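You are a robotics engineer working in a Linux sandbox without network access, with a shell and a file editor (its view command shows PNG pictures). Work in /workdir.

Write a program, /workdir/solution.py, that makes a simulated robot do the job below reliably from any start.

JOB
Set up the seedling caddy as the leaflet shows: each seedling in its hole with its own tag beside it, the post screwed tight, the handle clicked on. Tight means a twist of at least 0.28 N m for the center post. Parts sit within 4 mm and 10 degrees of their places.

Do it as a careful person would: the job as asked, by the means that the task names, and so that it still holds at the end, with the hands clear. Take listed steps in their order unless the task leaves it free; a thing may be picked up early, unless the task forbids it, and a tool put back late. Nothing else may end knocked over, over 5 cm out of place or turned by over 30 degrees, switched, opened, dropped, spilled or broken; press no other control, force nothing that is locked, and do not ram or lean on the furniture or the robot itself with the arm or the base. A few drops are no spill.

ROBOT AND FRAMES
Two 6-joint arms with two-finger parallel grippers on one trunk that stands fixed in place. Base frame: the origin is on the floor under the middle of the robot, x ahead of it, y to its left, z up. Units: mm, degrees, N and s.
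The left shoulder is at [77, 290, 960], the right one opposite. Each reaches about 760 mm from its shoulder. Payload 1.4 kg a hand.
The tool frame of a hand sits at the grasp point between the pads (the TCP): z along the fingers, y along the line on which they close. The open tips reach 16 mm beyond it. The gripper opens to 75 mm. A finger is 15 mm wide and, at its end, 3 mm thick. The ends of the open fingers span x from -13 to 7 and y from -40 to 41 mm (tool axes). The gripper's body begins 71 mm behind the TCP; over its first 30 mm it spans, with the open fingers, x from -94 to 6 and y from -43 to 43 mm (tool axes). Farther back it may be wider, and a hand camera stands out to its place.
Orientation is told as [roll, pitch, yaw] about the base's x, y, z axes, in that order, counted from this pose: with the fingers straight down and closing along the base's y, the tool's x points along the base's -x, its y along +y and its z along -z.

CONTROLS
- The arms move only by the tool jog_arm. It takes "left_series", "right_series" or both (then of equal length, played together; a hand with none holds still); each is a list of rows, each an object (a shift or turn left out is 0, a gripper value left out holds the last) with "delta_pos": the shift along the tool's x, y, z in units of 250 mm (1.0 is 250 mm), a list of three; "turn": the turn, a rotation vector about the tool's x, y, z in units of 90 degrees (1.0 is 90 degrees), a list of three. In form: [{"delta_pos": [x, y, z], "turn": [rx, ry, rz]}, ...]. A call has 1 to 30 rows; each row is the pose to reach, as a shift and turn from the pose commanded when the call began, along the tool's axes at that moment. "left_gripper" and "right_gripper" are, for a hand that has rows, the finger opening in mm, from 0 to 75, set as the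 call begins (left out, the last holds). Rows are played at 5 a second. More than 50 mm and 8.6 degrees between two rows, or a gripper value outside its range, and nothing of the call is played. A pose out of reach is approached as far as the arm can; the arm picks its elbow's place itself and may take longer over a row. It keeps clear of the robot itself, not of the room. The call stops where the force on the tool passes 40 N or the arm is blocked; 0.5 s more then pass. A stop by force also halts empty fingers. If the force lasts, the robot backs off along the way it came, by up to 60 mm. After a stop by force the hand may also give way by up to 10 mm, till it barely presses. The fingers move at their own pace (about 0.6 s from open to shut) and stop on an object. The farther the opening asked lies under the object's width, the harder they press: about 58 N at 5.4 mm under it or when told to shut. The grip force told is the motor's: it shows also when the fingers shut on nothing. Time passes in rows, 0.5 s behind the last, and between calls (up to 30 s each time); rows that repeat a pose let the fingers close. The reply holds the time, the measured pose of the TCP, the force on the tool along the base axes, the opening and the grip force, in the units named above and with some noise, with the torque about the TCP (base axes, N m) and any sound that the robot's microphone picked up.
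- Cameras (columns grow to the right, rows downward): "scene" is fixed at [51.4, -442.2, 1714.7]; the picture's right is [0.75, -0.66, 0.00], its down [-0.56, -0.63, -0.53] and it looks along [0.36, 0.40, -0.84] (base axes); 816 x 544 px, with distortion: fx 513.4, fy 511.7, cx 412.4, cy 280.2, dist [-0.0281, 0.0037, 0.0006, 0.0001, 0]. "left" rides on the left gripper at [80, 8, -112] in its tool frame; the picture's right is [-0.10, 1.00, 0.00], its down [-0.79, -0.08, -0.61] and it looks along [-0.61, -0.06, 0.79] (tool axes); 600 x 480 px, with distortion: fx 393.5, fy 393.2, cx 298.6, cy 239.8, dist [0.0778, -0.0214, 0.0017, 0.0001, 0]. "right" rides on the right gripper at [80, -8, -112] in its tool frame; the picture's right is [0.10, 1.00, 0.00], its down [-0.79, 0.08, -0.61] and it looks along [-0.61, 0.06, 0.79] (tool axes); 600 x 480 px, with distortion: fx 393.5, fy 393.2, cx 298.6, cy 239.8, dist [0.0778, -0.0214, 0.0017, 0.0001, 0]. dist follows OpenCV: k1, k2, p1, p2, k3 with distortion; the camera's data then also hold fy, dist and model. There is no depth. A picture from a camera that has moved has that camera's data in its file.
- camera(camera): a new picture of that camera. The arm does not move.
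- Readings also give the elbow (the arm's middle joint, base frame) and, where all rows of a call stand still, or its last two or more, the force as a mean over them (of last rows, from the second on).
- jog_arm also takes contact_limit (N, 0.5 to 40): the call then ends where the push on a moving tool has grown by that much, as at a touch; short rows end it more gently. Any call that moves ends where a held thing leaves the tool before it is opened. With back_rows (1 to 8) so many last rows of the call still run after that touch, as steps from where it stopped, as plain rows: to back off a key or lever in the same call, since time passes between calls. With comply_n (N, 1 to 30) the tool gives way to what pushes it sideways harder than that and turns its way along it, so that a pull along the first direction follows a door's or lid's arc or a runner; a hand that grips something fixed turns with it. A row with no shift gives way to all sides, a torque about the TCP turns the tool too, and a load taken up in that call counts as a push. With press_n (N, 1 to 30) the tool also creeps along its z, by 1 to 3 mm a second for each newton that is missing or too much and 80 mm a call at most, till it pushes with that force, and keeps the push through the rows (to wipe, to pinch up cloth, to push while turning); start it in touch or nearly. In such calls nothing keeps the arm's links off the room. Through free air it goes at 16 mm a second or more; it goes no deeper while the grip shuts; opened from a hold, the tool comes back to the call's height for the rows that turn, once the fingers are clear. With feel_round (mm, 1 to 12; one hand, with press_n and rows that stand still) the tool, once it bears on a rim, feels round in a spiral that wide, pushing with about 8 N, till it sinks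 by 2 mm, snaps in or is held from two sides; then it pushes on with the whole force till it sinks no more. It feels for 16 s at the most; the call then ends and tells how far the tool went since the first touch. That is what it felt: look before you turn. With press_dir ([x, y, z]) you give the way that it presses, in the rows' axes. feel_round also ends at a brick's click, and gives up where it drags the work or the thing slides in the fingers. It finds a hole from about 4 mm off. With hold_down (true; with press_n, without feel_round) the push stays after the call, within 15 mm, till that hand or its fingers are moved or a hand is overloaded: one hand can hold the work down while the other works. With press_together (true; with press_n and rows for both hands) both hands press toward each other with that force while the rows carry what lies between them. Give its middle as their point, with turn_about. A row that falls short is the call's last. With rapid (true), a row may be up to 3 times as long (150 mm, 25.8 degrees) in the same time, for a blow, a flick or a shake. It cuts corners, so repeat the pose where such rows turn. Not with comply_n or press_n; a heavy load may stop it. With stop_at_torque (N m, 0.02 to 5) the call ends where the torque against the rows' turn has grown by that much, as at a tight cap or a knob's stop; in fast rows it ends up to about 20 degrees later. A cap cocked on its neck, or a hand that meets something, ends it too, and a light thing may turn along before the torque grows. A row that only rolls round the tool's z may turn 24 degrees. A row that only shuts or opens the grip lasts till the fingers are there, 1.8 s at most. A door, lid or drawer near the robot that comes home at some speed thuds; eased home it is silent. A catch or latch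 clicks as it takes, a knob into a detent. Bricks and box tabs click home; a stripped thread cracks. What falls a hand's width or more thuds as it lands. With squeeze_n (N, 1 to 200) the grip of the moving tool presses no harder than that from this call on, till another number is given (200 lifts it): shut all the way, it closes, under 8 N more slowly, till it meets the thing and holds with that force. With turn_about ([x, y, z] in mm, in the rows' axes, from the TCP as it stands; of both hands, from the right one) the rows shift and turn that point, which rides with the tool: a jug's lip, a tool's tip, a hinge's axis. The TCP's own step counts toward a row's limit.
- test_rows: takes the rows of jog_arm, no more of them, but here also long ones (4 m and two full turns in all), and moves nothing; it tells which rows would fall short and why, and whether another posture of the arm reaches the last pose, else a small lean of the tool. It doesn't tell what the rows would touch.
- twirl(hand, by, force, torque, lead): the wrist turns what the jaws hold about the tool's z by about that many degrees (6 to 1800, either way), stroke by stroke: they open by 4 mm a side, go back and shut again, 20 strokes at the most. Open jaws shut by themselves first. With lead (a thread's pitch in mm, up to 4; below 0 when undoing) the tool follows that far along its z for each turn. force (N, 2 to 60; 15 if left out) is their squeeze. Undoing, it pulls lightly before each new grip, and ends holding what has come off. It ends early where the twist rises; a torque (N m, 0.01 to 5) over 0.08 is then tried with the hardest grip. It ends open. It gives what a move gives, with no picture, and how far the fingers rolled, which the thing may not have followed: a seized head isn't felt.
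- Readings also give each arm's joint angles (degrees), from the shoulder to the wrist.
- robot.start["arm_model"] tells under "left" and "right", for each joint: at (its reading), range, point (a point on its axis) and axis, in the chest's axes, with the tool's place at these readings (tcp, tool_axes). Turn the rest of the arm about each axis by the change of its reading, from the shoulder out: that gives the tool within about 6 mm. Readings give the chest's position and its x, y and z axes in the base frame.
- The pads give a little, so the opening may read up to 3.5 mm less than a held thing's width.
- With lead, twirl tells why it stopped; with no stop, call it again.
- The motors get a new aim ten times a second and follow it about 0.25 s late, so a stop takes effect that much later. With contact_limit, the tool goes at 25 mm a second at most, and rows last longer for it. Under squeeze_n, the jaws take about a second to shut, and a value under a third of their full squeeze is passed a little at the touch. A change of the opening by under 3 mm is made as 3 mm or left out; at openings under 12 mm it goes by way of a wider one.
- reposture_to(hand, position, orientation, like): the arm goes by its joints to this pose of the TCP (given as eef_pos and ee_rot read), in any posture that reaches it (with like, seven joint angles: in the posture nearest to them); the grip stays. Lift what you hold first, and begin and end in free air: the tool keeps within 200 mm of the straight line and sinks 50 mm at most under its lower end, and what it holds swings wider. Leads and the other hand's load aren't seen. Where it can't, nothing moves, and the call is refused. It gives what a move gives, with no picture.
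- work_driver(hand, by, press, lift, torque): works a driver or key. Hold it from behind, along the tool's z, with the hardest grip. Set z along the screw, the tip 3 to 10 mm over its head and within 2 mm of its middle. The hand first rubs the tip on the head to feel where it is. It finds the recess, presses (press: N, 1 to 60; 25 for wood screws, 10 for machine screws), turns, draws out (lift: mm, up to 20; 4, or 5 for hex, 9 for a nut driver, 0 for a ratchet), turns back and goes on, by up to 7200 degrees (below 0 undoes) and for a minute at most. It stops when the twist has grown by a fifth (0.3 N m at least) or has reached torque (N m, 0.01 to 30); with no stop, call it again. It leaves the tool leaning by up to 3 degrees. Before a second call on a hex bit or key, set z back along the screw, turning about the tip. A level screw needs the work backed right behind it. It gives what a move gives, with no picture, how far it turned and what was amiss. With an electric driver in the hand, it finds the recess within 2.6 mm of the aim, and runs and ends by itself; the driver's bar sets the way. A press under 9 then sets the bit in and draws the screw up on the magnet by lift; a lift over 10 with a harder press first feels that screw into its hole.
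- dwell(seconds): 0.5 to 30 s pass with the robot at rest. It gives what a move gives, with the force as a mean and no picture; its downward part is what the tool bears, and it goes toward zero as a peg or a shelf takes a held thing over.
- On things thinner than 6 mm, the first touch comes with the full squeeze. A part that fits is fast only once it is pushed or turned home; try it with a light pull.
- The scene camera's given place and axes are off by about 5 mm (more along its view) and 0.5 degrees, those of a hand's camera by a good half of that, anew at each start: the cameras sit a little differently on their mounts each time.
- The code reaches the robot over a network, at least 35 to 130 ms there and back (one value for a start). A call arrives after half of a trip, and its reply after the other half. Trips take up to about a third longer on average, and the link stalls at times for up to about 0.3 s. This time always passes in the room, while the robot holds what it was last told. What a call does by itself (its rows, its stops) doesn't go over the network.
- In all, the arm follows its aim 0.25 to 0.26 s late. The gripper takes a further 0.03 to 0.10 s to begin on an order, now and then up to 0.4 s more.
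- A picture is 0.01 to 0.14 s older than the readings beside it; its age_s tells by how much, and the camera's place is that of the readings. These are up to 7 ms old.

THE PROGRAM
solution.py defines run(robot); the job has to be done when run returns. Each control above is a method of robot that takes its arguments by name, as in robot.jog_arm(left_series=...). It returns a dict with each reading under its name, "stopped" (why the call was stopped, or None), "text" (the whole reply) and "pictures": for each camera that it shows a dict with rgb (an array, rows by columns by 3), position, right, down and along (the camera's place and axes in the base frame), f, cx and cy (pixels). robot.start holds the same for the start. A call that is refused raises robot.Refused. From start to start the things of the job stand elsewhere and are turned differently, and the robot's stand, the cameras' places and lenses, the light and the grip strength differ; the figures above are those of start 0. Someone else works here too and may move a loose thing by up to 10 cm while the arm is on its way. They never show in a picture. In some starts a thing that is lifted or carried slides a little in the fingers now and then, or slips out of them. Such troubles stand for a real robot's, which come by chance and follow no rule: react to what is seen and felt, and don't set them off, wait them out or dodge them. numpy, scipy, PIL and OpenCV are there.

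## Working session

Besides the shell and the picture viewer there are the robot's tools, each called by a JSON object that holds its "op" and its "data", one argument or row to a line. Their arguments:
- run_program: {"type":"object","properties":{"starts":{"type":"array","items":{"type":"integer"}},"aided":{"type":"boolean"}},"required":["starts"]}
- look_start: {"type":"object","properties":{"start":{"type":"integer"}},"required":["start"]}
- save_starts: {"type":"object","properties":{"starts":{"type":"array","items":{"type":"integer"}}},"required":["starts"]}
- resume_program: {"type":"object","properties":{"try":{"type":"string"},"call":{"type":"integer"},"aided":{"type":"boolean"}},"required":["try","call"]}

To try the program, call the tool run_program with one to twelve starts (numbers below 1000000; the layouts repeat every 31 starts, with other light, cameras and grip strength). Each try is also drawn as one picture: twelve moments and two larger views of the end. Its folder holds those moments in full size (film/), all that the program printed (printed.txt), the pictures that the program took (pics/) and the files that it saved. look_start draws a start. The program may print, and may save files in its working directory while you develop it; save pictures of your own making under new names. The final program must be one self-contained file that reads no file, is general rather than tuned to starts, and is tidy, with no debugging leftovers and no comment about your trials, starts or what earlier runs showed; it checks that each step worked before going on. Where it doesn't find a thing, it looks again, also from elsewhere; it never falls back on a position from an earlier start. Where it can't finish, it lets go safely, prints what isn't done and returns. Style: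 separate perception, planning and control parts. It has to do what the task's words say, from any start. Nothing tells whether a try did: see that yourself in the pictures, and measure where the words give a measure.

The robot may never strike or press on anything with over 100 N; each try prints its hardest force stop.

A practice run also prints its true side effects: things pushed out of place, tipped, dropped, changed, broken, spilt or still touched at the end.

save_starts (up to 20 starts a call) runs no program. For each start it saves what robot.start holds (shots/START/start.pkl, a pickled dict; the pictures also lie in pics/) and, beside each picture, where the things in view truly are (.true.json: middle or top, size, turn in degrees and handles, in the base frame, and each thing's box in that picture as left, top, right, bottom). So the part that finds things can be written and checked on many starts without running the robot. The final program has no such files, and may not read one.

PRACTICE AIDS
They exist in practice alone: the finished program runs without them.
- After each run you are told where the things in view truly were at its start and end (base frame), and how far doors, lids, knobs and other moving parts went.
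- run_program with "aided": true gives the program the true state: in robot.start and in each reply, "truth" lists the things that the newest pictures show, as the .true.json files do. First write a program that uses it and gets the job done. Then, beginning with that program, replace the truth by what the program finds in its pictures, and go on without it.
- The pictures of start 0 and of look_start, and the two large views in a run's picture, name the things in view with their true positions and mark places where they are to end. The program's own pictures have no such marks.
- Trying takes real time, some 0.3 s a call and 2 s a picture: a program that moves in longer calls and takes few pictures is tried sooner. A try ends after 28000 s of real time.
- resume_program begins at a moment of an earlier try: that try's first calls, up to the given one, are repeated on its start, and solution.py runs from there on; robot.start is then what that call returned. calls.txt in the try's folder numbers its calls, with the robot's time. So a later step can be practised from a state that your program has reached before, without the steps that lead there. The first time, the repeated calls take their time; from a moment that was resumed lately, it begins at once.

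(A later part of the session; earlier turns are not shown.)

```bash
cd /workdir; cat dev/e4.py; cat dev/dbg.py; cat dev/e1.py
```

```text
def run(robot):
    j=begin(robot);w=j.world;rng=np.random.default_rng(int(robot.start['left_eef_pos'][0]*10))
    for side in (1,-1):
        arm=j.arms[side];arm.reset_command()
        arm.travel(np.array([arm.read,j.planner.park(side)]))
    for side in (1,-1):
        arm=j.arms[side]
        for tilt,r in ((5,380),(25,540),(40,600),(50,625)):
            az=-20*side;point=np.array([40*np.sin(np.radians(tilt)),0,8+40*np.cos(np.radians(tilt))])*(1,1,1)
            base=pose(shoulder(side)*(1,1,0)+rot(Z,az)@X*r+900*Z,hand_axes(0,tilt))
            while j.planner.room(side,base)<7: base=shifted(base,-5*rot(Z,az)@X)
            print('POSTURE',side,tilt,base[:3,3],arm.readings_for(base))
            arm.travel(np.array([arm.read,arm.readings_for(shifted(base,20*Z))]))
            err=lambda t:carry(arm.tool,point)-carry(t,point)
            for rep in range(4):
              for mode in 'ABC':
                T=shifted(base,np.r_[rng.normal(size=2)*2,0])
                arm.slide(shifted(T,15*Z));arm.slide(T);e0=err(T)
                es=[]
                for k in range(2):
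                    arm.settle(T,0.0,point,1);es.append(err(T))
                q0=arm.read;lag0=q0-arm.command
                D=shifted(T,-8*Z)
                if mode=='A': arm.slide(D,step=4.5)
                if mode=='C':
                    q=arm.readings_for(nudged(T,np.outer(np.linspace(0,1,5)[1:],[0,0,-8,0,0,0])))
                    arm.shake(q+arm.droop,np.full(4,0.9))
                if mode=='B':
                    c=arm.command.copy();c[1]=q0[1]+arm.droop[1]+1.0+np.degrees(8/r)
                    arm.lean(c)
                print(mode,'slide',e0,'settle',*es,'end',err(D),'dq',arm.read-q0,'lag',arm.read-arm.command)
        arm.travel(np.array([arm.read,j.planner.park(side)]))


# ---- dev only ----
import pickle, time, io, base64, zlib, os
import builtins
def print(*a,**k):
    with open('log.txt','a') as f: builtins.print(*a,file=f)
np.set_printoptions(precision=2,suppress=True,linewidth=190)
SHAPES={s.name:s for s in (TRAY,PLATE,CUP,TAG,POST,HANDLE,BENCH,TRUNK)}
BERTHS=[PLATE_BERTH,*CUP_BERTHS,*TAG_BERTHS,POST_BERTH,HANDLE_BERTH,HANDLE_ANY_WAY,POST_LOOSE,HANDLE_LOOSE]
CLASSES={c.__name__:c for c in list(globals().values()) if isinstance(c,type) and c.__module__==__name__}
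class DBG: robot=None;calls=0;truth=None;pics=0;t0=time.time();job=None;quiet=False;fits=[];log=[]
class Pk(pickle.Pickler):
    def persistent_id(s,o):
        if isinstance(o,Shape): return ('s',o.name)
        if o is DBG.robot: return ('r',)
        if DBG.robot is not None and o is DBG.robot.Refused: return ('f',)
        if isinstance(o,type) and o.__name__ in CLASSES: return ('c',o.__name__)
        for i,b in enumerate(BERTHS):
            if o is b: return ('b',i)
class Up(pickle.Unpickler):
    def persistent_load(s,p): return (DBG.robot.Refused if DBG.robot else Trouble) if p[0]=='f' else SHAPES[p[1]] if p[0]=='s' else DBG.robot if p[0]=='r' else BERTHS[p[1]] if p[0]=='b' else CLASSES[p[1]]
def dumps(o):
    f=io.BytesIO();Pk(f).dump(o);return f.getvalue()
def mark(name,*extra):
    open('mark_%s.pkl'%name,'wb').write(dumps((DBG.calls,DBG.job,extra)));print('MARK',name,'call',DBG.calls)
def restore(robot,blob):
    DBG.robot=Spy(robot);DBG.calls,DBG.job,extra=Up(io.BytesIO(zlib.decompress(base64.b64decode(blob)))).load();return (DBG.job,*extra)
class Spy:
    def __init__(s,r): s.r=r;s.Refused=r.Refused;s.start={k:v for k,v in r.start.items() if k not in('pictures','truth')}
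    def __getattr__(s,n):
        def f(**k):
            r=getattr(s.r,n)(**k);DBG.calls+=1;DBG.last=r
            if n=='camera': DBG.truth=r.get('truth');DBG.pic=r['pictures'][k['camera']];return r
            DBG.clock=r.get('clock')
            snd={k:v for k,v in r.items() if not k.startswith(('left','right','chest','clock','text','stopped','pictures','truth','stops'))}
            if r.get('stopped') or snd: print('   !',DBG.calls,r.get('stopped'),snd)
            return {k:v for k,v in r.items() if k not in('pictures','truth')}
        return f
def true_err(w,t):
    T=DBG.truth or [];b=[x for x in T if 'board' in x['name']]
    if b: DBG.board=np.array(b[0]['centre'],float)
    c=[x for x in T if t.shape.name in x['name']]
    if not c or not hasattr(DBG,'board'): return ''
    m=carry(inverse(w.bench)@t.frame,{CUP:44*Z,PLATE:3.5*Z}.get(t.shape,t.shape.centre))
    o=np.array([DBG.board[0]+20,DBG.board[1],750]);x=min(c,key=lambda x:length(x['centre']-o-m))
    return 'true %s yaw %s tilt %s err %s'%(x['centre']-o,x.get('yaw'),x.get('tilt'),m-(x['centre']-o))
def tell(t,tag=''):
    w=DBG.job.world;f=inverse(w.bench)@t.frame
    print('  ',tag,t.name,'seen' if w.just_saw(t) else 'UNSEEN',f[:3,3],'yaw %.1f tilt %.1f'%(heading(f[:3,0]),t.tilt),true_err(w,t))
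def overlay(w,v):
    im=np.clip(v.rgb,0,255).astype(np.uint8).copy();im=cv2.resize(im,None,fx=2,fy=2,interpolation=cv2.INTER_CUBIC)
    for t in w.things:
        for u in v.pixels(edges_of(v,t.shape,t.frame,w.solids([t]))[0]): cv2.circle(im,tuple(np.round((u+.5)*2-.5).astype(int).tolist()),1,(0,255,255) if w.just_saw(t) else (255,0,0),-1)
    return im
_measure=Observer.measure
def measure(s,t,*a,**k):
    f=_measure(s,t,*a,**k);DBG.fits.append((t,f));return f
Observer.measure=measure
_observe=Observer.observe
def observe(s):
    w=s.world;DBG.fits=[];t0=time.time()
    if DBG.keep: open('obs_%03d.pkl'%(w.pictures+1),'wb').write(dumps((w,DBG.pic,s.stance,DBG.truth)))
    _observe(s)
    print(' pic %d c%d %s %.1fs'%(w.pictures,DBG.calls,'LR'[s.stance.side<0],time.time()-t0),len(w.things),''.join(t.shape.name[:2].title() for t in w.things if w.just_saw(t)),'|',' '.join('%s:%d/%d'%(t.shape.name[:2],f.agreed,f.seen) for t,f in DBG.fits if f.seen>12 and (f.quality<.7 or t.in_tool is not None or t.is_landmark)),'DOUBT '+','.join(t.name for t in w.things if t.doubted) if any(t.doubted for t in w.things) else '')
    cv2.imwrite('ov_%03d.jpg'%w.pictures,overlay(w,s.view)[:760,:,::-1],[1,85])
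DBG.keep=True
Observer.observe=observe
def begin(robot):
    DBG.robot=Spy(robot);DBG.job=Job(DBG.robot);return DBG.job
def off(arm,tool,point=np.zeros(3)): return np.r_[carry(arm.tool,point)-carry(tool,point),change_between(tool,arm.tool)[3:]]

def wrap(cls,name,after=None,before=None):
    f=getattr(cls,name)
    def g(s,*a,**k):
        if before: before(s,*a)
        r=f(s,*a,**k)
        if after: after(s,r,*a)
        return r
    setattr(cls,name,g)
def _plan(s,p,thing,berth):
    a=(thing.frame@p.grasp)[:3,2];b=(s.world.caddy@p.goal@p.grasp)[:3,2]
    print('PLAN t=%.0f'%DBG.clock,thing.name,'LR'[p.side<0],'cost %.1f tilt %.0f>%.0f az %.0f>%.0f'%(p.cost,angle_between(a,-Z),angle_between(b,-Z),heading(a),heading(b)),p.goal[:3,3],'' if p.berth is berth else 'STOPOVER');tell(thing,'before')
wrap(Worker,'approach',_plan)
wrap(Worker,'take',lambda s,r,t,b:(print('    width',s.arm.opening,s.arm.reading('finger_force'),change_between(inverse(s.plan.grasp),t.in_tool)),tell(t,'held')))
wrap(Worker,'set_down',lambda s,r,b:tell(DBG.carried,'after'),lambda s,b:setattr(DBG,'carried',s.held))
def go_on(j,first,last=99):
    w=j.world
    for i,(name,step) in list(enumerate(j.steps()))[first:last]:
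        print('STEP',i,name,'t=%.0f'%getattr(DBG,'clock',0),'real %.0f'%(time.time()-DBG.t0))
        if not j.persist(step): print('FAILED',name);break
        if i==0:
            for t in w.things[1:]: tell(t)
        mark('s%d'%(i+1))
    j.persist(j.clear_hands)
    if DBG.truth:
        for t in w.things[1:]: tell(t)
    print('END t=%.0f real %.0f'%(DBG.clock,time.time()-DBG.t0))
wrap(Worker,'drag',lambda s,r,t,shift,rise:(print('   dragged',shift),tell(s.world.base)))
def run(robot):
    j=begin(robot);go_on(j,0)
```

```bash
cd /workdir/dev/src; cat 60_control.py
```

```text
# ---------------------------------------------------------------------------------------------------
# Control: the joints are springs with friction, so commands lead the wanted readings and shake them loose
# ---------------------------------------------------------------------------------------------------

class Arm:
    FRICTION = np.array([0.25, 1.0, 0.6, 0.8, 0.45, 0.45])
    STIFFNESS = np.radians([80, 75, 80, 14, 13, 13])
    DITHER = np.array([0.3, 1.3, -0.9, 1.1, 0.6, 0.7])
    ROWS = 30

    def __init__(self, robot, hand, calibration):
        self.robot, self.hand, self.side, self.calibration = robot, hand, SIDES[hand], calibration
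        self.reply = robot.start
        self.command, self.command_known = self.read, False
        self.droop = np.array([0, -0.2, -0.25, 0, 0, 0])
        self.sounds = ""

    def reading(self, name):
        return self.reply[f"{self.hand}_{name}"]

    @property
    def read(self):
        axes = Rotation.from_euler("xyz", self.reading("ee_rot"), degrees=True).as_matrix() @ FINGERS_DOWN
        return joints_for(self.side, pose(self.reading("eef_pos"), axes))

    @property
    def opening(self):
        return self.reading("grip_width")

    @property
    def tool(self):
        return self.calibration.tool(Stance(self.side, self.read, self.command, self.opening))

    def readings_for(self, tools):
        return np.clip(self.calibration.readings_for(self.side, tools), LOWEST - 3, HIGHEST)

    def take_picture(self):
        picture = self.robot.camera(camera=self.hand)["pictures"][self.hand]
        axes = Rotation.from_matrix(np.column_stack([picture[name] for name in ("right", "down", "along")])).as_matrix()
        read = joints_for(self.side, pose(picture["position"], axes) @ inverse(camera_mount(self.side)))
        command = np.clip(self.command, read - 2 * self.FRICTION, read + 2 * self.FRICTION)
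        return View(picture), Stance(self.side, read, command, self.opening)

    def reset_command(self):
        """Commands the present pose outright. Rows count from the command, which is unknown after a stop."""
        self.command = self.read
        self.reply = self.robot.reposture_to(hand=self.hand, position=self.reading("eef_pos"), orientation=self.reading("ee_rot"),
                                             like=self.reading("joint angles"))
        self.command_known = True

    def play(self, commands, opening=None, **options):
        """Plays joint commands as rows."""
        commands = np.clip(commands, LOWEST - 6, HIGHEST + 1)
        if opening is not None:
            options[f"{self.hand}_gripper"] = float(np.clip(opening, 0, 75))
        for first in range(0, len(commands), self.ROWS):
            chunk = commands[first:first + self.ROWS]
            steps = inverse(tool_at(self.side, self.command)) @ tool_at(self.side, chunk)
            options[f"{self.hand}_series"] = [{"delta_pos": (step[:3, 3] / 250).tolist(), "turn": (turn_of(step) / 90).tolist()}
                                              for step in steps]
            self.reply, self.command = self.robot.jog_arm(**options), chunk[-1]
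            self.sounds += self.reply.get("heard") or ""
            if self.reply["stopped"]:
                self.command, self.command_known = self.read, "now the measured one" in self.reply["stopped"]
                if "torque grew" in self.reply["stopped"]:
                    return
                raise Trouble(f"the {self.hand} arm stopped: {self.reply['stopped']}")

    def follow(self, legs, extra=0.0, **options):
        """Passes through runs of joint readings, leading each joint by its friction and pausing between the runs."""
        commands = [self.command[None]]
        for leg in legs:
            if len(leg) > 1:
                lead = self.FRICTION * np.tanh(np.gradient(leg, axis=0) * (len(leg) - 1) / 0.5)
                commands += [leg + self.droop + extra + 0.9 * lead]
        commands += [commands[-1][-1:]]
        self.play(self.playable(np.vstack(commands))[1:], **options)

    def playable(self, commands):
        """The commands, with more of them where a row would be too long."""
        pieces = [subdivided(self.side, pair, 45, 7.5)[1:] for pair in np.stack([commands[:-1], commands[1:]], 1)]
        return np.vstack([commands[:1], *(piece if len(piece) else end[None] for piece, end in zip(pieces, commands[1:]))])

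    def travel(self, corners):
        if not self.command_known:
            self.reset_command()
        self.follow([subdivided(self.side, pair, 32, 6) for pair in np.stack([corners[:-1], corners[1:]], 1)])

    def slide(self, *tools, step=7.0):
        """Moves the tool along straight lines."""
        legs = []
        for start, end in zip((self.tool, *tools), tools):
            change = change_between(start, end)
            count = int(np.ceil(max(length(change[:3]) / step, length(change[3:]) / 4)))
            legs.append(self.readings_for(nudged(start, np.linspace(0, 1, count + 1)[:, None] * change)))
        self.follow(legs)

    def shake(self, commands, strengths):
        """Plays each command with a swing of the dither, to and fro by turns."""
        swings = np.outer(strengths * (-1) ** np.arange(len(strengths)), self.DITHER)
        self.play(self.playable(np.vstack([self.command, np.repeat(commands + swings, 2, 0)]))[1:])

    def settle(self, tool, tolerance=1.0, point=np.zeros(3), tries=3):
        """Brings a point that rides with the tool to its place, within the tolerance if it can."""
        wanted = self.readings_for(tool)
        for _ in range(tries):
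            if length((carry(self.tool, point) - carry(tool, point)) * (1, 1, 0.5)) < tolerance:
                break
            self.shake(wanted + self.droop, np.linspace(1, 0.5, 6))
            self.droop = np.clip(self.droop + 0.3 * (wanted - self.read), -self.FRICTION / 2, self.FRICTION / 2)

    def effort(self, joints, point, push):
        """How far the joints must be commanded beyond their readings to push down on a point."""
        true = joints + self.calibration.joint_errors(self.side, joints)
        return joint_torques(self.side, true, point, -push * Z) / self.STIFFNESS

    def lean(self, command):
        """Eases the command over to another while the hand is held in place by what it touches."""
        steps = subdivided(self.side, np.array([self.command, command]), 12, 3)
        self.play(np.vstack([steps[1:], command]))

    def relax(self):
        self.lean(self.read)

    def set_fingers(self, opening, squeeze=200.0):
        """Opens or shuts the fingers, and waits till they rest."""
        self.play(np.tile(self.command, (5, 1)), opening, squeeze_n=squeeze)
        for _ in range(6):
            before = self.opening
            if abs(before - opening) < 3:
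                break
            self.play(np.tile(self.command, (3, 1)))
            if abs(self.opening - before) < 0.4:
                break


class Worker:
    """Looks, fetches and sets down, with one arm at a time."""

    def __init__(self, robot):
        self.world = World()
        self.planner = Planner(self.world)
        self.arms = {side: Arm(robot, hand, self.world.calibration) for hand, side in SIDES.items()}
        self.arm = self.arms[1]
        self.held = self.plan = self.source = None

    @property
    def skin(self):
        hand = hand_skin(self.arm.side, self.arm.opening)
        return np.vstack([hand, carry(self.held.in_tool, self.held.shape.skin)]) if self.held else hand

    def look(self):
        view, stance = self.arm.take_picture()
        Observer(self.world, view, stance).observe()
        return view.eye

    def use(self, side):
        if side != self.arm.side:
            self.park()
            self.arm = self.arms[side]

    def park(self):
        self.travel(self.planner.park(self.arm.side))

    def travel(self, joints):
        self.arm.travel(self.planner.route(self.arm.side, self.arm.read, joints, self.skin, [self.held]))

    def go(self, tool, opening=None):
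        """Travels to a tool pose. The fingers narrow before the way, or widen after it."""
        if opening is not None and opening < self.arm.opening - 3:
            self.arm.set_fingers(opening)
        self.travel(self.arm.readings_for(tool))
        if opening is not None and opening > self.arm.opening + 3:
            self.arm.set_fingers(opening)

    def view(self, target, distance, earlier, without=(), toward=Z):
        """Looks at a point from somewhere new, with the arm in use if that can."""
        floor = BOARD_TOP + 140 * any(map(self.world.lacks, STOCK))
        for side in (self.arm.side,) if self.held else (self.arm.side, -self.arm.side):
            tool = self.planner.lookout(side, target, distance, earlier, floor, [*without, self.held], toward)
            if tool is not None:
                self.use(side)
                self.go(tool, None if self.held else 75)
                earlier.append(self.look())
                return

    def transfer(self, thing, berth):
        plan = Errand(self.planner, thing, berth, self.arm.side).plan()
        if plan is None:
            raise Trouble(f"there is no way to bring the {thing.name} to its place")
        return plan

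    def preview(self, thing, berth):
        """Looks at a berth from where the hand will be, for a thing that will hide it."""
        plan = self.transfer(thing, berth)
        self.use(plan.side)
        self.go(shifted(self.world.caddy @ plan.goal @ plan.grasp, (berth.depth + 25) * Z), 75)
        self.look()

    def approach(self, thing, berth):
        """Brings the open hand before a thing and looks at it there, till the plan suits what is seen."""
        for _ in range(4):
            plan, planned = self.transfer(thing, berth), inverse(self.world.bench) @ thing.frame
            self.use(plan.side)
            self.go(shifted(thing.frame @ plan.grasp, STANDOFF * plan.way_in), thing.shape.opening)
            self.look()
            if not self.world.just_saw(thing) or thing.kind != berth.kind:
                thing.doubted = True
                raise Trouble(f"the {berth.name} is not where it was")
            change = change_between(self.world.bench @ planned, thing.frame)
            if length(change[:3]) < 6 and length(change[3:]) < 6:
                return plan
        raise Trouble(f"the {thing.name} is not seen in one place")

    def grips(self, shape):
        return 0.75 * shape.width < self.arm.opening < shape.width + 3

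    def grip(self, thing, berth):
        """Shuts the fingers on a thing in a way that suits its berth. Returns the plan."""
        plan = self.approach(thing, berth)
        arm, tool = self.arm, thing.frame @ plan.grasp
        arm.slide(tool)
        arm.settle(tool, 1.8)
        arm.set_fingers(0, thing.shape.squeeze)
        if not self.grips(thing.shape):
            thing.doubted = True
            raise Trouble(f"the fingers missed the {thing.name}")
        return plan

    def let_go(self, shape, way):
        self.arm.relax()
        self.arm.set_fingers(shape.opening)
        self.held = None
        self.world.touch_caddy(0.6)
        self.arm.slide(shifted(self.arm.tool, STANDOFF * way))
        self.look()

    def take(self, thing, berth):
        self.plan = self.grip(thing, berth)
        self.source = Berth(thing.shape, (inverse(self.world.caddy) @ thing.frame)[None], HOLDER_TOP * (thing.shape is TAG))
        tool = thing.frame @ self.plan.grasp
        off_aim = carry(inverse(self.arm.tool), tool[:3, 3]) * (1, 0, 1)
        thing.in_tool = thing.gripped = shifted(inverse(self.plan.grasp), off_aim)
        self.held = thing
        for arm in self.arms.values():
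            arm.sounds = ""
        self.arm.slide(shifted(tool, LIFT * Z))
        self.look()

    def drag(self, thing, shift, rise):
        """Slides the caddy by one of its parts. Pulling up by some rise keeps it from tipping."""
        goal = inverse(self.world.caddy) @ shifted(thing.frame, shift)
        plan = self.grip(thing, Berth(thing.shape, goal[None]))
        arm, start = self.arm, self.arm.tool
        shift = (self.world.caddy @ goal - thing.frame)[:3, 3]
        arm.slide(shifted(start, rise * Z), shifted(start, shift + rise * Z), step=5)
        arm.settle(shifted(start, shift + rise * Z), 1.5)
        arm.slide(shifted(start, shift))
        self.world.move_caddy(pose((arm.tool - start)[:3, 3] * (1, 1, 0)))
        self.let_go(thing.shape, plan.way_out)

    def hover(self, height):
        """The tool pose that holds the thing so high over its goal."""
        return shifted(self.world.caddy @ self.plan.goal, height * Z) @ inverse(self.held.in_tool)

    def offset(self):
        """Where the held thing is, counted from its goal."""
        return (self.arm.tool @ self.held.in_tool - self.world.caddy @ self.plan.goal)[:3, 3]

    def has_slid(self):
        change = change_between(self.plan.grasp, inverse(self.held.in_tool))
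        return length(change[:3]) > 6 or length(change[3:]) > 6

    def carry_over(self, berth):
        """Brings the held thing over its goal, and plans anew if it has slid in the fingers."""
        for _ in range(4):
            if not self.grips(self.held.shape):
                raise Trouble(f"the {self.held.name} has slipped out")
            if self.plan is None or self.has_slid():
                self.plan = None
                self.plan = self.transfer(self.held, berth)
            self.go(self.hover(self.plan.berth.depth + 20))
            self.look()
            if self.world.base.doubted:
                raise Trouble("the caddy is not where it was")
            if not self.has_slid() and length(self.offset()[:2]) < 25:
                return
        raise Trouble(f"the {self.held.name} keeps sliding")

    def enter(self):
        """Pecks round the mouth of a berth till the held thing goes in."""
        arm, shape, depth = self.arm, self.held.shape, self.plan.berth.depth
        arm.slide(self.hover(depth + 5))
        arm.settle(self.hover(depth + 5), shape.leeway, self.held.in_tool[:3, 3], 2)
        misses, aim = [], np.zeros(3)
        for count in range(1, 25):
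            arm.slide(shifted(self.hover(depth - 9), aim), step=4.5)
            print("     peck", aim[:2], self.offset() - depth * Z, arm.reading("contact_force"))
            if self.offset()[2] < depth - min(4.5, 0.55 * depth):
                return
            misses.append(self.offset())
            up = shifted(self.hover(depth + 11), aim)
            aim = aim + 0.7 * (likeliest_spot(misses, shape.leeway) - misses[-1]) * (1, 1, 0)
            aim = np.clip(aim, -5 * shape.leeway, 5 * shape.leeway)
            arm.slide(up, shifted(self.hover(depth + 11), aim))
            if count % shape.pecks_per_look == 0:
                self.world.touch_caddy(0.5)
                self.look()
                if self.has_slid():
                    raise Trouble(f"the {self.held.name} has slid in the fingers")
        raise Trouble(f"the {self.held.name} does not go in")

    def set_down(self, berth):
        self.carry_over(berth)
        arm, thing, plan = self.arm, self.held, self.plan
        if plan.berth.depth:
            self.enter()
        arm.slide(self.hover(-3))
        joints = arm.readings_for(self.hover(-3))
        arm.shake(joints + arm.effort(joints, carry(self.hover(0), thing.in_tool[:3, 3]), 1.5), np.linspace(1, 0.5, 4))
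        print("     down", self.offset(), arm.reading("contact_force"))
        self.world.put(thing, self.world.caddy @ plan.goal, spread_of((2, 2, 1.5), (2, 2, 3)))
        self.let_go(thing.shape, plan.way_out)

    def lay_aside(self):
        """Sets the held thing down wherever that is easiest."""
        thing, side = self.held, self.arm.side
        berths = [self.source, *Errand(self.planner, thing, self.source, side).stopovers()]
        plans = [Errand(self.planner, thing, berth, side).search([], NEVER) for berth in berths]
        self.plan = min(filter(None, plans), key=lambda plan: plan.cost, default=None)
        self.set_down(self.plan.berth if self.plan else self.source)

    def recover(self):
        """After a trouble: notes a lost thing, and gets the hand clear."""
        arm, thing = self.arm, self.held
        if not arm.command_known:
            arm.reset_command()
        arm.relax()
        if thing and thing.held and not self.grips(thing.shape):
            below = (*carry(arm.tool @ thing.in_tool, thing.shape.centre)[:2], BOARD_TOP)
            self.world.put(thing, shifted(thing.shape.resting(thing.shape.rests[0].tilt, 0.0), below), ASKEW)
        if not (thing and thing.held):
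            self.held = None
            arm.set_fingers(max(arm.opening + 12, 30))
        if self.world.base:
            self.world.touch_caddy(2)
        self.withdraw([self.held])

    def withdraw(self, without):
        self.arm.slide(self.planner.escape(self.arm.side, self.arm.tool, self.skin, without))


class Fitter(Worker):
    """Also screws the post and presses the handle on."""
    TWIST_STOP, TWIST, TWIST_SQUEEZE, HOLD_DOWN, MOST_TURNS = 0.45, 0.55, 42.0, 9.0, 8
    PUSHES = (12, 18, 24, 29, 34)

    def screw(self, post):
        """Turns the post stroke by stroke till it is tight."""
        side, grasps = self.planner.sweep(post)
        span = self.planner.SWEEP_STEP * (len(grasps) - 1)
        self.use(side)
        middle = shifted(grasps[len(grasps) // 2], post.frame[:3, 3])
        self.go(self.planner.escape(side, middle, hand_skin(side, POST.opening), [post]), POST.opening)
        self.look()
        self.arm.slide(self.post_axis(post) @ grasps[len(grasps) // 2])
        for _ in range(int(self.MOST_TURNS * 360 / span)):
            self.arm.follow([self.arc(self.post_axis(post), grasps[0], 0, 7)])
            self.look()
            tell(post, "stroke")
            tight = self.stroke(self.post_axis(post), grasps[0], span)
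            self.world.touch_caddy(1.5)
            if tight:
                self.withdraw([post])
                self.look()
                return
        raise Trouble("the post does not get tight")

    def post_axis(self, post):
        if not self.world.just_saw(post):
            raise Trouble("the post is not seen on the stud")
        height = np.clip(carry(inverse(self.world.caddy), post.frame[:3, 3])[2], POST_SEAT, POST_SEAT + THREAD)
        return pose(carry(self.world.caddy, height * Z))

    def swing(self, grasp):
        """How far the hand has come round, clockwise from a grasp."""
        return wrapped(heading(grasp[:3, 1]) - heading(self.arm.tool[:3, 1]) - 90) + 90

    def arc(self, axis, grasp, end, step):
        angles = np.linspace(self.swing(grasp), end, int(abs(end - self.swing(grasp)) / step) + 2)
        return self.arm.readings_for(axis @ pose(axes=rot(Z, -angles)) @ grasp)

    def stroke(self, axis, grasp, span):
        """Grips, turns and lets go. Returns whether the post is tight."""
        arm, tight = self.arm, False

        def twist(end, step, **options):
            """Turns while pushing down, which keeps the caddy from turning along. Returns the twist at the end."""
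            joints = self.arc(axis, grasp, min(end, span), step)
            push = arm.effort(joints, carry(axis, POST_GRIP * Z), self.HOLD_DOWN)
            arm.follow([joints], push, **options)
            print("     twist", self.swing(grasp), arm.reading("torque"), arm.reading("contact_force"), arm.opening)
            return arm.reading("torque")[2]

        if length((arm.tool - axis @ grasp)[:3, 3]) > 6:
            arm.slide(axis @ grasp)
        arm.settle(axis @ grasp, 2.0)
        arm.set_fingers(0, self.TWIST_SQUEEZE)
        if not self.grips(POST):
            raise Trouble("the fingers missed the post")
        for _ in range(30):
            if tight or self.swing(grasp) > span - 8:
                break
            felt = twist(self.swing(grasp) + 5, 2.5)
            tight = felt > self.TWIST
            if felt < self.TWIST / 2:
                twist(span, self.planner.SWEEP_STEP, stop_at_torque=self.TWIST_STOP)
        arm.relax()
        arm.set_fingers(POST.opening)
        return tight

    def press(self, handle):
        """Pushes on the handle with the shut fingertips, harder and harder till it clicks."""
        side, tool = self.planner.push(carry(handle.frame, HANDLE_TOP * Z), [handle])
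        on_handle = inverse(pose(carry(handle.frame, HANDLE_TOP * Z))) @ tool
        self.use(side)
        arm = self.arm
        self.go(shifted(tool, LIFT * Z), 40)
        self.look()
        if not self.world.just_saw(handle):
            raise Trouble("the handle is not seen on the post")
        top = carry(self.world.caddy @ HANDLE_LOOSE.poses[0], HANDLE_TOP * Z)
        tool = shifted(on_handle, top)
        arm.set_fingers(0, 20)
        arm.slide(shifted(tool, 4 * Z))
        arm.settle(shifted(tool, 4 * Z), 1.5, FINGERTIP * Z)
        joints = arm.readings_for(shifted(tool, -2 * Z))
        for push in self.PUSHES:
            arm.lean(joints + arm.effort(joints, top, push))
            print("     push", push, off(arm, tool, FINGERTIP * Z), arm.reading("contact_force"))
            if self.clicked:
                break
        arm.relax()
        self.world.touch_caddy(1.5)
        arm.slide(shifted(tool, LIFT * Z))
        arm.set_fingers(40)
        self.look()

    @property
    def clicked(self):
        return any(sound in arm.sounds for arm in self.arms.values() for sound in ("snap", "click"))
```

```bash
cd /workdir/dev/src; cat 70_job.py 10_basics.py 30_kinematics.py
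```

```text
# ---------------------------------------------------------------------------------------------------
# The job
# ---------------------------------------------------------------------------------------------------

class Job(Fitter):
    TRIES = 8
    FAR, PULL = 530.0, 45.0
    SPOTS = {1: ((30, 320), (-140, 270)), -1: ((50, -260), (70, -420), (-130, -230), (-130, -320))}
    HAUNTS = {TAG: ((-130, -230), (-130, -320)), CUP: ((50, -260), (70, -420), (60, -540), (-50, -330)),
              PLATE: ((30, 320),), POST: ((-140, 270), (-60, 400)), HANDLE: ((-140, 270), (-200, 370), (-60, 450))}
    SLANTS = (Z - 0.7 * X, Z - 0.4 * X + 0.5 * Y, Z - 0.4 * X - 0.5 * Y, Z)

    def __init__(self, robot):
        super().__init__(robot)
        self.mishaps = (Trouble, robot.Refused)

    def survey(self):
        """Finds the tray, calibrates each arm on it, and looks over each arm's side of the bench."""
        for side in (1, -1):
            self.arm = self.arms[side]
            self.park()
        for x, y in ((480, 80), (480, -80), (480, 240), (400, 80), (600, 80)):
            if not self.world.base:
                self.view(np.array([x, y, BOARD_TOP]), 430, [])
        if not self.world.base:
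            raise Trouble("the tray is not in sight")
        for side in (-1, 1):
            self.use(side)
            earlier = []
            for distance in (380, 300, 340, 290):
                self.view(carry(self.world.caddy, 30 * Z), distance, earlier, [self.world.base])
            for spot in self.SPOTS[side]:
                self.view(carry(self.world.bench, (*spot, 20)), 320, [], self.world.things, self.SLANTS[0])

    def unclear(self):
        return [thing for thing in self.world.things if thing.doubted or thing.shape.kind_colours and not thing.kind]

    def tour(self):
        """Spots and slants for a search: first where the missing things are mostly kept, then all over the bench."""
        for slant in self.SLANTS[1:]:
            for shape, spots in self.HAUNTS.items():
                yield from ((spot, slant) for spot in spots if self.world.lacks(shape))
        for slant in self.SLANTS[::3]:
            for y in range(-540, 460, 165):
                yield from (((x, y), slant) for x in ((-160, 0, 130) if y % 2 else (130, 0, -160)))

    def take_stock(self):
        """Looks again till each thing is known: first where an unclear one was, then elsewhere."""
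        world, eyes, tour = self.world, {}, self.tour()
        slants = collections.defaultdict(lambda: list(self.SLANTS))
        while self.unclear() or any(map(world.lacks, STOCK)):
            thing = next((thing for thing in self.unclear() if slants[thing]), None)
            if thing:
                distance = 230 if thing not in eyes and not thing.is_landmark else 330
                self.view(thing.middle, distance, eyes.setdefault(thing, []), [thing], slants[thing].pop(0))
                continue
            spot, slant = next(tour, (None, None))
            if spot is None:
                missing = [shape.name for shape in STOCK if world.lacks(shape)] or ["kind of a seedling or tag"]
                raise Trouble(f"the {missing[0]} is not to be seen")
            self.view(carry(world.bench, (*spot, 20)), 340, [], world.things, slant)

    def choose(self, berth):
        """The thing for a berth: one that is on the caddy already, or else of twins the left one for the left berth."""
        world = self.world
        twins = [other for other in CUP_BERTHS + TAG_BERTHS if other.name == berth.name and other is not berth]
        things = [thing for thing in world.all(berth.shape)
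                  if thing.kind == berth.kind and not any(twin.holds(world.caddy, thing) for twin in twins)]
        if not things:
            for thing in world.all(berth.shape):
                thing.votes *= thing.settled
            raise Trouble(f"no {berth.name} is left")
        leftward = np.sign(sum(berth.poses[0, 1, 3] - twin.poses[0, 1, 3] for twin in twins))
        return max(things, key=lambda thing: (berth.miss(world.caddy, thing.frame)[0] < 20,
                                              world.over_caddy(thing.middle), leftward * thing.middle[1]))

    def fill(self, berth):
        """Carries the right thing, by stopovers if need be, till it is seen in the berth."""
        if self.held and (self.plan is None or berth is PLATE_BERTH):
            self.lay_aside()
        for _ in range(6):
            self.take_stock()
            if not self.held:
                thing = self.choose(berth)
                thing.settled = berth.holds(self.world.caddy, thing)
                if thing.settled:
                    return thing
                if berth is PLATE_BERTH and not self.world.over_caddy(thing.middle):
                    self.preview(thing, berth)
                self.take(thing, berth)
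            self.set_down(berth)
        raise Trouble(f"the {berth.name} does not sit in its place")

    def lay_plate(self):
        self.fill(PLATE_BERTH)
        self.world.cover()

    def draw_near(self):
        """Slides a far caddy nearer, so that the hand gets to the far sockets without touching the plants."""
        self.take_stock()
        if self.world.caddy[0, 3] > self.FAR:
            shift = self.planner.free_shift((self.world.bench - self.world.caddy)[:3, 3] * (1, 1, 0) - self.PULL * X)
            self.drag(self.world.base, shift, 0)

    def fit_post(self):
        self.take_stock()
        if not self.world.one(POST).settled:
            self.fill(POST_LOOSE)
        post = self.world.one(POST)
        self.screw(post)
        if not POST_BERTH.holds(self.world.caddy, post):
            raise Trouble("the post is not down on the plate")

    def put_back(self):
        """Slides the caddy back to where it stood."""
        for _ in range(2):
            self.take_stock()
            shift = self.planner.free_shift((self.world.bench - self.world.caddy)[:3, 3] * (1, 1, 0))
            if length(shift) > 4:
                self.drag(self.world.one(POST), shift, 8)

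    def fit_handle(self):
        self.press(self.fill(HANDLE_LOOSE))
        if not self.clicked:
            raise Trouble("the handle has not clicked")

    def inspect(self):
        """Looks at the caddy afresh, and mends what is out of place."""
        world, earlier = self.world, []
        for thing in world.all(CUP) + world.all(TAG):
            thing.doubted, thing.settled = True, False
        for slant in self.SLANTS[:3]:
            self.view(carry(world.caddy, 60 * Z), 300, earlier, world.things, slant)
        for berth in CUP_BERTHS + TAG_BERTHS:
            self.fill(berth)
        for berth in (POST_BERTH, HANDLE_BERTH):
            if not berth.holds(world.caddy, world.one(berth.shape)):
                raise Trouble(f"the {berth.name} does not sit in its place")

    def clear_hands(self):
        if self.held:
            self.lay_aside()
        self.park()

    def persist(self, step):
        """Tries a step again after each trouble. Returns whether it got done."""
        for attempt in range(self.TRIES):
            try:
                if attempt:
                    self.recover()
                step()
                return True
            except self.mishaps as trouble:
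                print(f"Trouble: {trouble}")
        return False

    def steps(self):
        """The steps in the leaflet's order, each with its name."""
        return [("find the parts", self.survey), ("lay the plate on the tray", self.lay_plate),
                ("bring the caddy within reach", self.draw_near),
                *((f"set a {berth.name}", functools.partial(self.fill, berth)) for berth in CUP_BERTHS + TAG_BERTHS),
                ("screw the post tight", self.fit_post), ("put the caddy where it stood", self.put_back),
                ("click the handle on", self.fit_handle), ("check the caddy", self.inspect)]

    def work(self):
        left = self.steps()
        while left and self.persist(left[0][1]):
            left.pop(0)
        if not self.persist(self.clear_hands):
            left.append(("take the hand away", None))
        print("Not done: " + "; ".join(name for name, _ in left) if left else "The caddy is set up.")


def run(robot):
    Job(robot).work()
"""Sets up the seedling caddy: plate, seedlings, tags, center post, carry handle.

The file has five parts: the shapes of the things, the arms' kinematics, perception, planning and
control. The job at the end puts them together. Units are mm, degrees, N and s; poses are 4 x 4 matrices.
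"""
import collections
import functools
import itertools
from dataclasses import dataclass, field

import cv2
import numpy as np
from scipy.spatial import ConvexHull
from scipy.spatial.transform import Rotation

X, Y, Z = np.eye(3)


def rot(axis, degrees):
    """Rotation matrix about a unit axis; an array of angles gives a stack of matrices."""
    return turn(np.multiply.outer(degrees, axis))


def turn(vector):
    """Rotation matrix (or stack) for a rotation vector in degrees."""
    vector = np.asarray(vector, float)
    flat = Rotation.from_rotvec(vector.reshape(-1, 3), degrees=True).as_matrix()
    return flat.reshape(vector.shape[:-1] + (3, 3))


def turn_of(matrix):
    """Rotation vector in degrees of a rotation matrix or pose."""
    flat = Rotation.from_matrix(matrix[..., :3, :3].reshape(-1, 3, 3)).as_rotvec(degrees=True)
    return flat.reshape(matrix.shape[:-2] + (3,))


def pose(place=(0, 0, 0), axes=np.eye(3)):
    place, axes = np.asarray(place, float), np.asarray(axes, float)
    out = np.zeros(np.broadcast_shapes(place.shape[:-1], axes.shape[:-2]) + (4, 4))
    out[..., :3, :3], out[..., :3, 3], out[..., 3, 3] = axes, place, 1
    return out


def inverse(frame):
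    back = np.swapaxes(frame[..., :3, :3], -1, -2)
    return pose(-(back @ frame[..., :3, 3:])[..., 0], back)


def carry(frame, points):
    """Points (n x 3, or one) given in a frame, told in the frame's parent."""
    points = np.asarray(points, float)
    if points.ndim == 1:
        return frame[..., :3, :3] @ points + frame[..., :3, 3]
    return points @ np.swapaxes(frame[..., :3, :3], -1, -2) + frame[..., None, :3, 3]


def shifted(frame, shift):
    return pose(shift) @ frame


def nudged(frame, change):
    """The frame shifted by change[:3] and turned about its own origin by change[3:], in parent axes."""
    change = np.asarray(change, float)
    return pose(frame[..., :3, 3] + change[..., :3], turn(change[..., 3:]) @ frame[..., :3, :3])


def change_between(start, end):
    """The inverse of nudged."""
    turned = end[..., :3, :3] @ np.swapaxes(start[..., :3, :3], -1, -2)
    return np.concatenate([end[..., :3, 3] - start[..., :3, 3], turn_of(turned)], -1)


def length(vectors):
    return np.linalg.norm(vectors, axis=-1)


def unit(vectors):
    return vectors / np.maximum(length(vectors), 1e-12)[..., None]


def angle_between(first, second):
    return np.degrees(np.arccos(np.clip(np.sum(unit(first) * unit(second), -1), -1, 1)))


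def heading(vector):
    return np.degrees(np.arctan2(vector[..., 1], vector[..., 0]))


def wrapped(degrees, period=360):
    return (degrees + period / 2) % period - period / 2


def spread_of(shift, angle):
    """Covariance of a pose change from deviations in mm and degrees, one or three of each."""
    return np.diag(np.concatenate([np.broadcast_to(shift, 3), np.broadcast_to(angle, 3)]) ** 2.0)


class Trouble(Exception):
    """A step could not be done."""


# ---------------------------------------------------------------------------------------------------
# Kinematics: six joints an arm; side is 1 for the left arm and -1 for the right
# ---------------------------------------------------------------------------------------------------

SIDES = {"left": 1, "right": -1}
LOWEST = np.array([-148, -88, 26, -88, 2, -118.0])
HIGHEST = np.array([173, 118, 175, 88, 178, 118.0])
UPPER_ARM, FOREARM, WRIST_DROP = 264.0, np.array([245.0, 0, 60.0]), 74.0
WRIST_TO_TOOL = np.array([-44, 0, -166.3])


def shoulder(side):
    return np.array([60.0, 300.0 * side, 960.0])


def links(side, joints):
    """The frames of the six links and of the tool."""
    q = np.moveaxis(np.asarray(joints, float), -1, 0)
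    steps = [pose(shoulder(side), rot(Z, -side * q[0])), pose(20 * X, rot(Y, q[1])),
             pose(UPPER_ARM * Z, rot(Y, q[2] - 90)), pose(FOREARM, rot(Y, q[3] - 90)),
             pose(-WRIST_DROP * Z, rot(X, side * (q[4] - 90))), pose(axes=rot(Z, side * q[5])),
             pose(WRIST_TO_TOOL, FINGERS_DOWN)]
    return list(itertools.accumulate(steps, np.matmul))


def tool_at(side, joints):
    return links(side, joints)[-1]


def joints_for(side, frames):
    """Joint angles for tool poses. A pose out of reach gives a straight elbow, which is out of range."""
    wrist = carry(frames, WRIST_TO_TOOL) - shoulder(side)
    swing = heading(wrist)
    local = rot(Z, -swing) @ frames[..., :3, :3] @ FINGERS_DOWN
    pitch = np.arctan2(local[..., 0, 2], local[..., 2, 2])
    sway = np.degrees(np.arcsin(np.clip(-local[..., 1, 2], -1, 1)))
    roll = np.degrees(np.arctan2(local[..., 1, 0], local[..., 1, 1]))
    out = length(wrist[..., :2]) - 20 + WRIST_DROP * np.sin(pitch)
    up = wrist[..., 2] + WRIST_DROP * np.cos(pitch)
    span, fore = np.maximum(np.hypot(out, up), 1), length(FOREARM)
    bend = np.arccos(np.clip((span ** 2 - UPPER_ARM ** 2 - fore ** 2) / (2 * UPPER_ARM * fore), -1, 1))
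    lift = np.degrees(np.arctan2(out, up) - np.arctan2(fore * np.sin(bend), UPPER_ARM + fore * np.cos(bend)))
    elbow = np.degrees(bend + np.arctan2(FOREARM[2], FOREARM[0]))
    return np.stack([-side * swing, lift, elbow, np.degrees(pitch) + 180 - lift - elbow, 90 + side * sway,
                     side * roll], -1)


def span_of(elbow):
    """The distance from the shoulder to the forearm's end."""
    return length(UPPER_ARM * Z + rot(Y, elbow - 90) @ FOREARM)


def room_left(joints):
    """Degrees to the nearest end of a joint's range, or mm to the stretched arm if that is less."""
    in_range = np.minimum(joints - LOWEST, HIGHEST - joints).min(-1)
    return np.minimum(in_range, span_of(LOWEST[2]) - span_of(joints[..., 2]))


def joint_axes(side, joints):
    """Each joint's axis and a point on it."""
    frames = np.stack(links(side, joints)[:6], -3)
    local = np.array([-side * Z, Y, Y, Y, side * X, side * Z])
    return np.einsum("...jab,jb->...ja", frames[..., :3, :3], local), frames[..., :3, 3]


def joint_torques(side, joints, point, force, torque=np.zeros(3)):
    """The joint torques (N m) that amount to a force at a point and a torque."""
    axes, pivots = joint_axes(side, joints)
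    return np.sum(axes * (np.cross(np.asarray(point)[..., None, :] - pivots, force) / 1000 + torque), -1)
```

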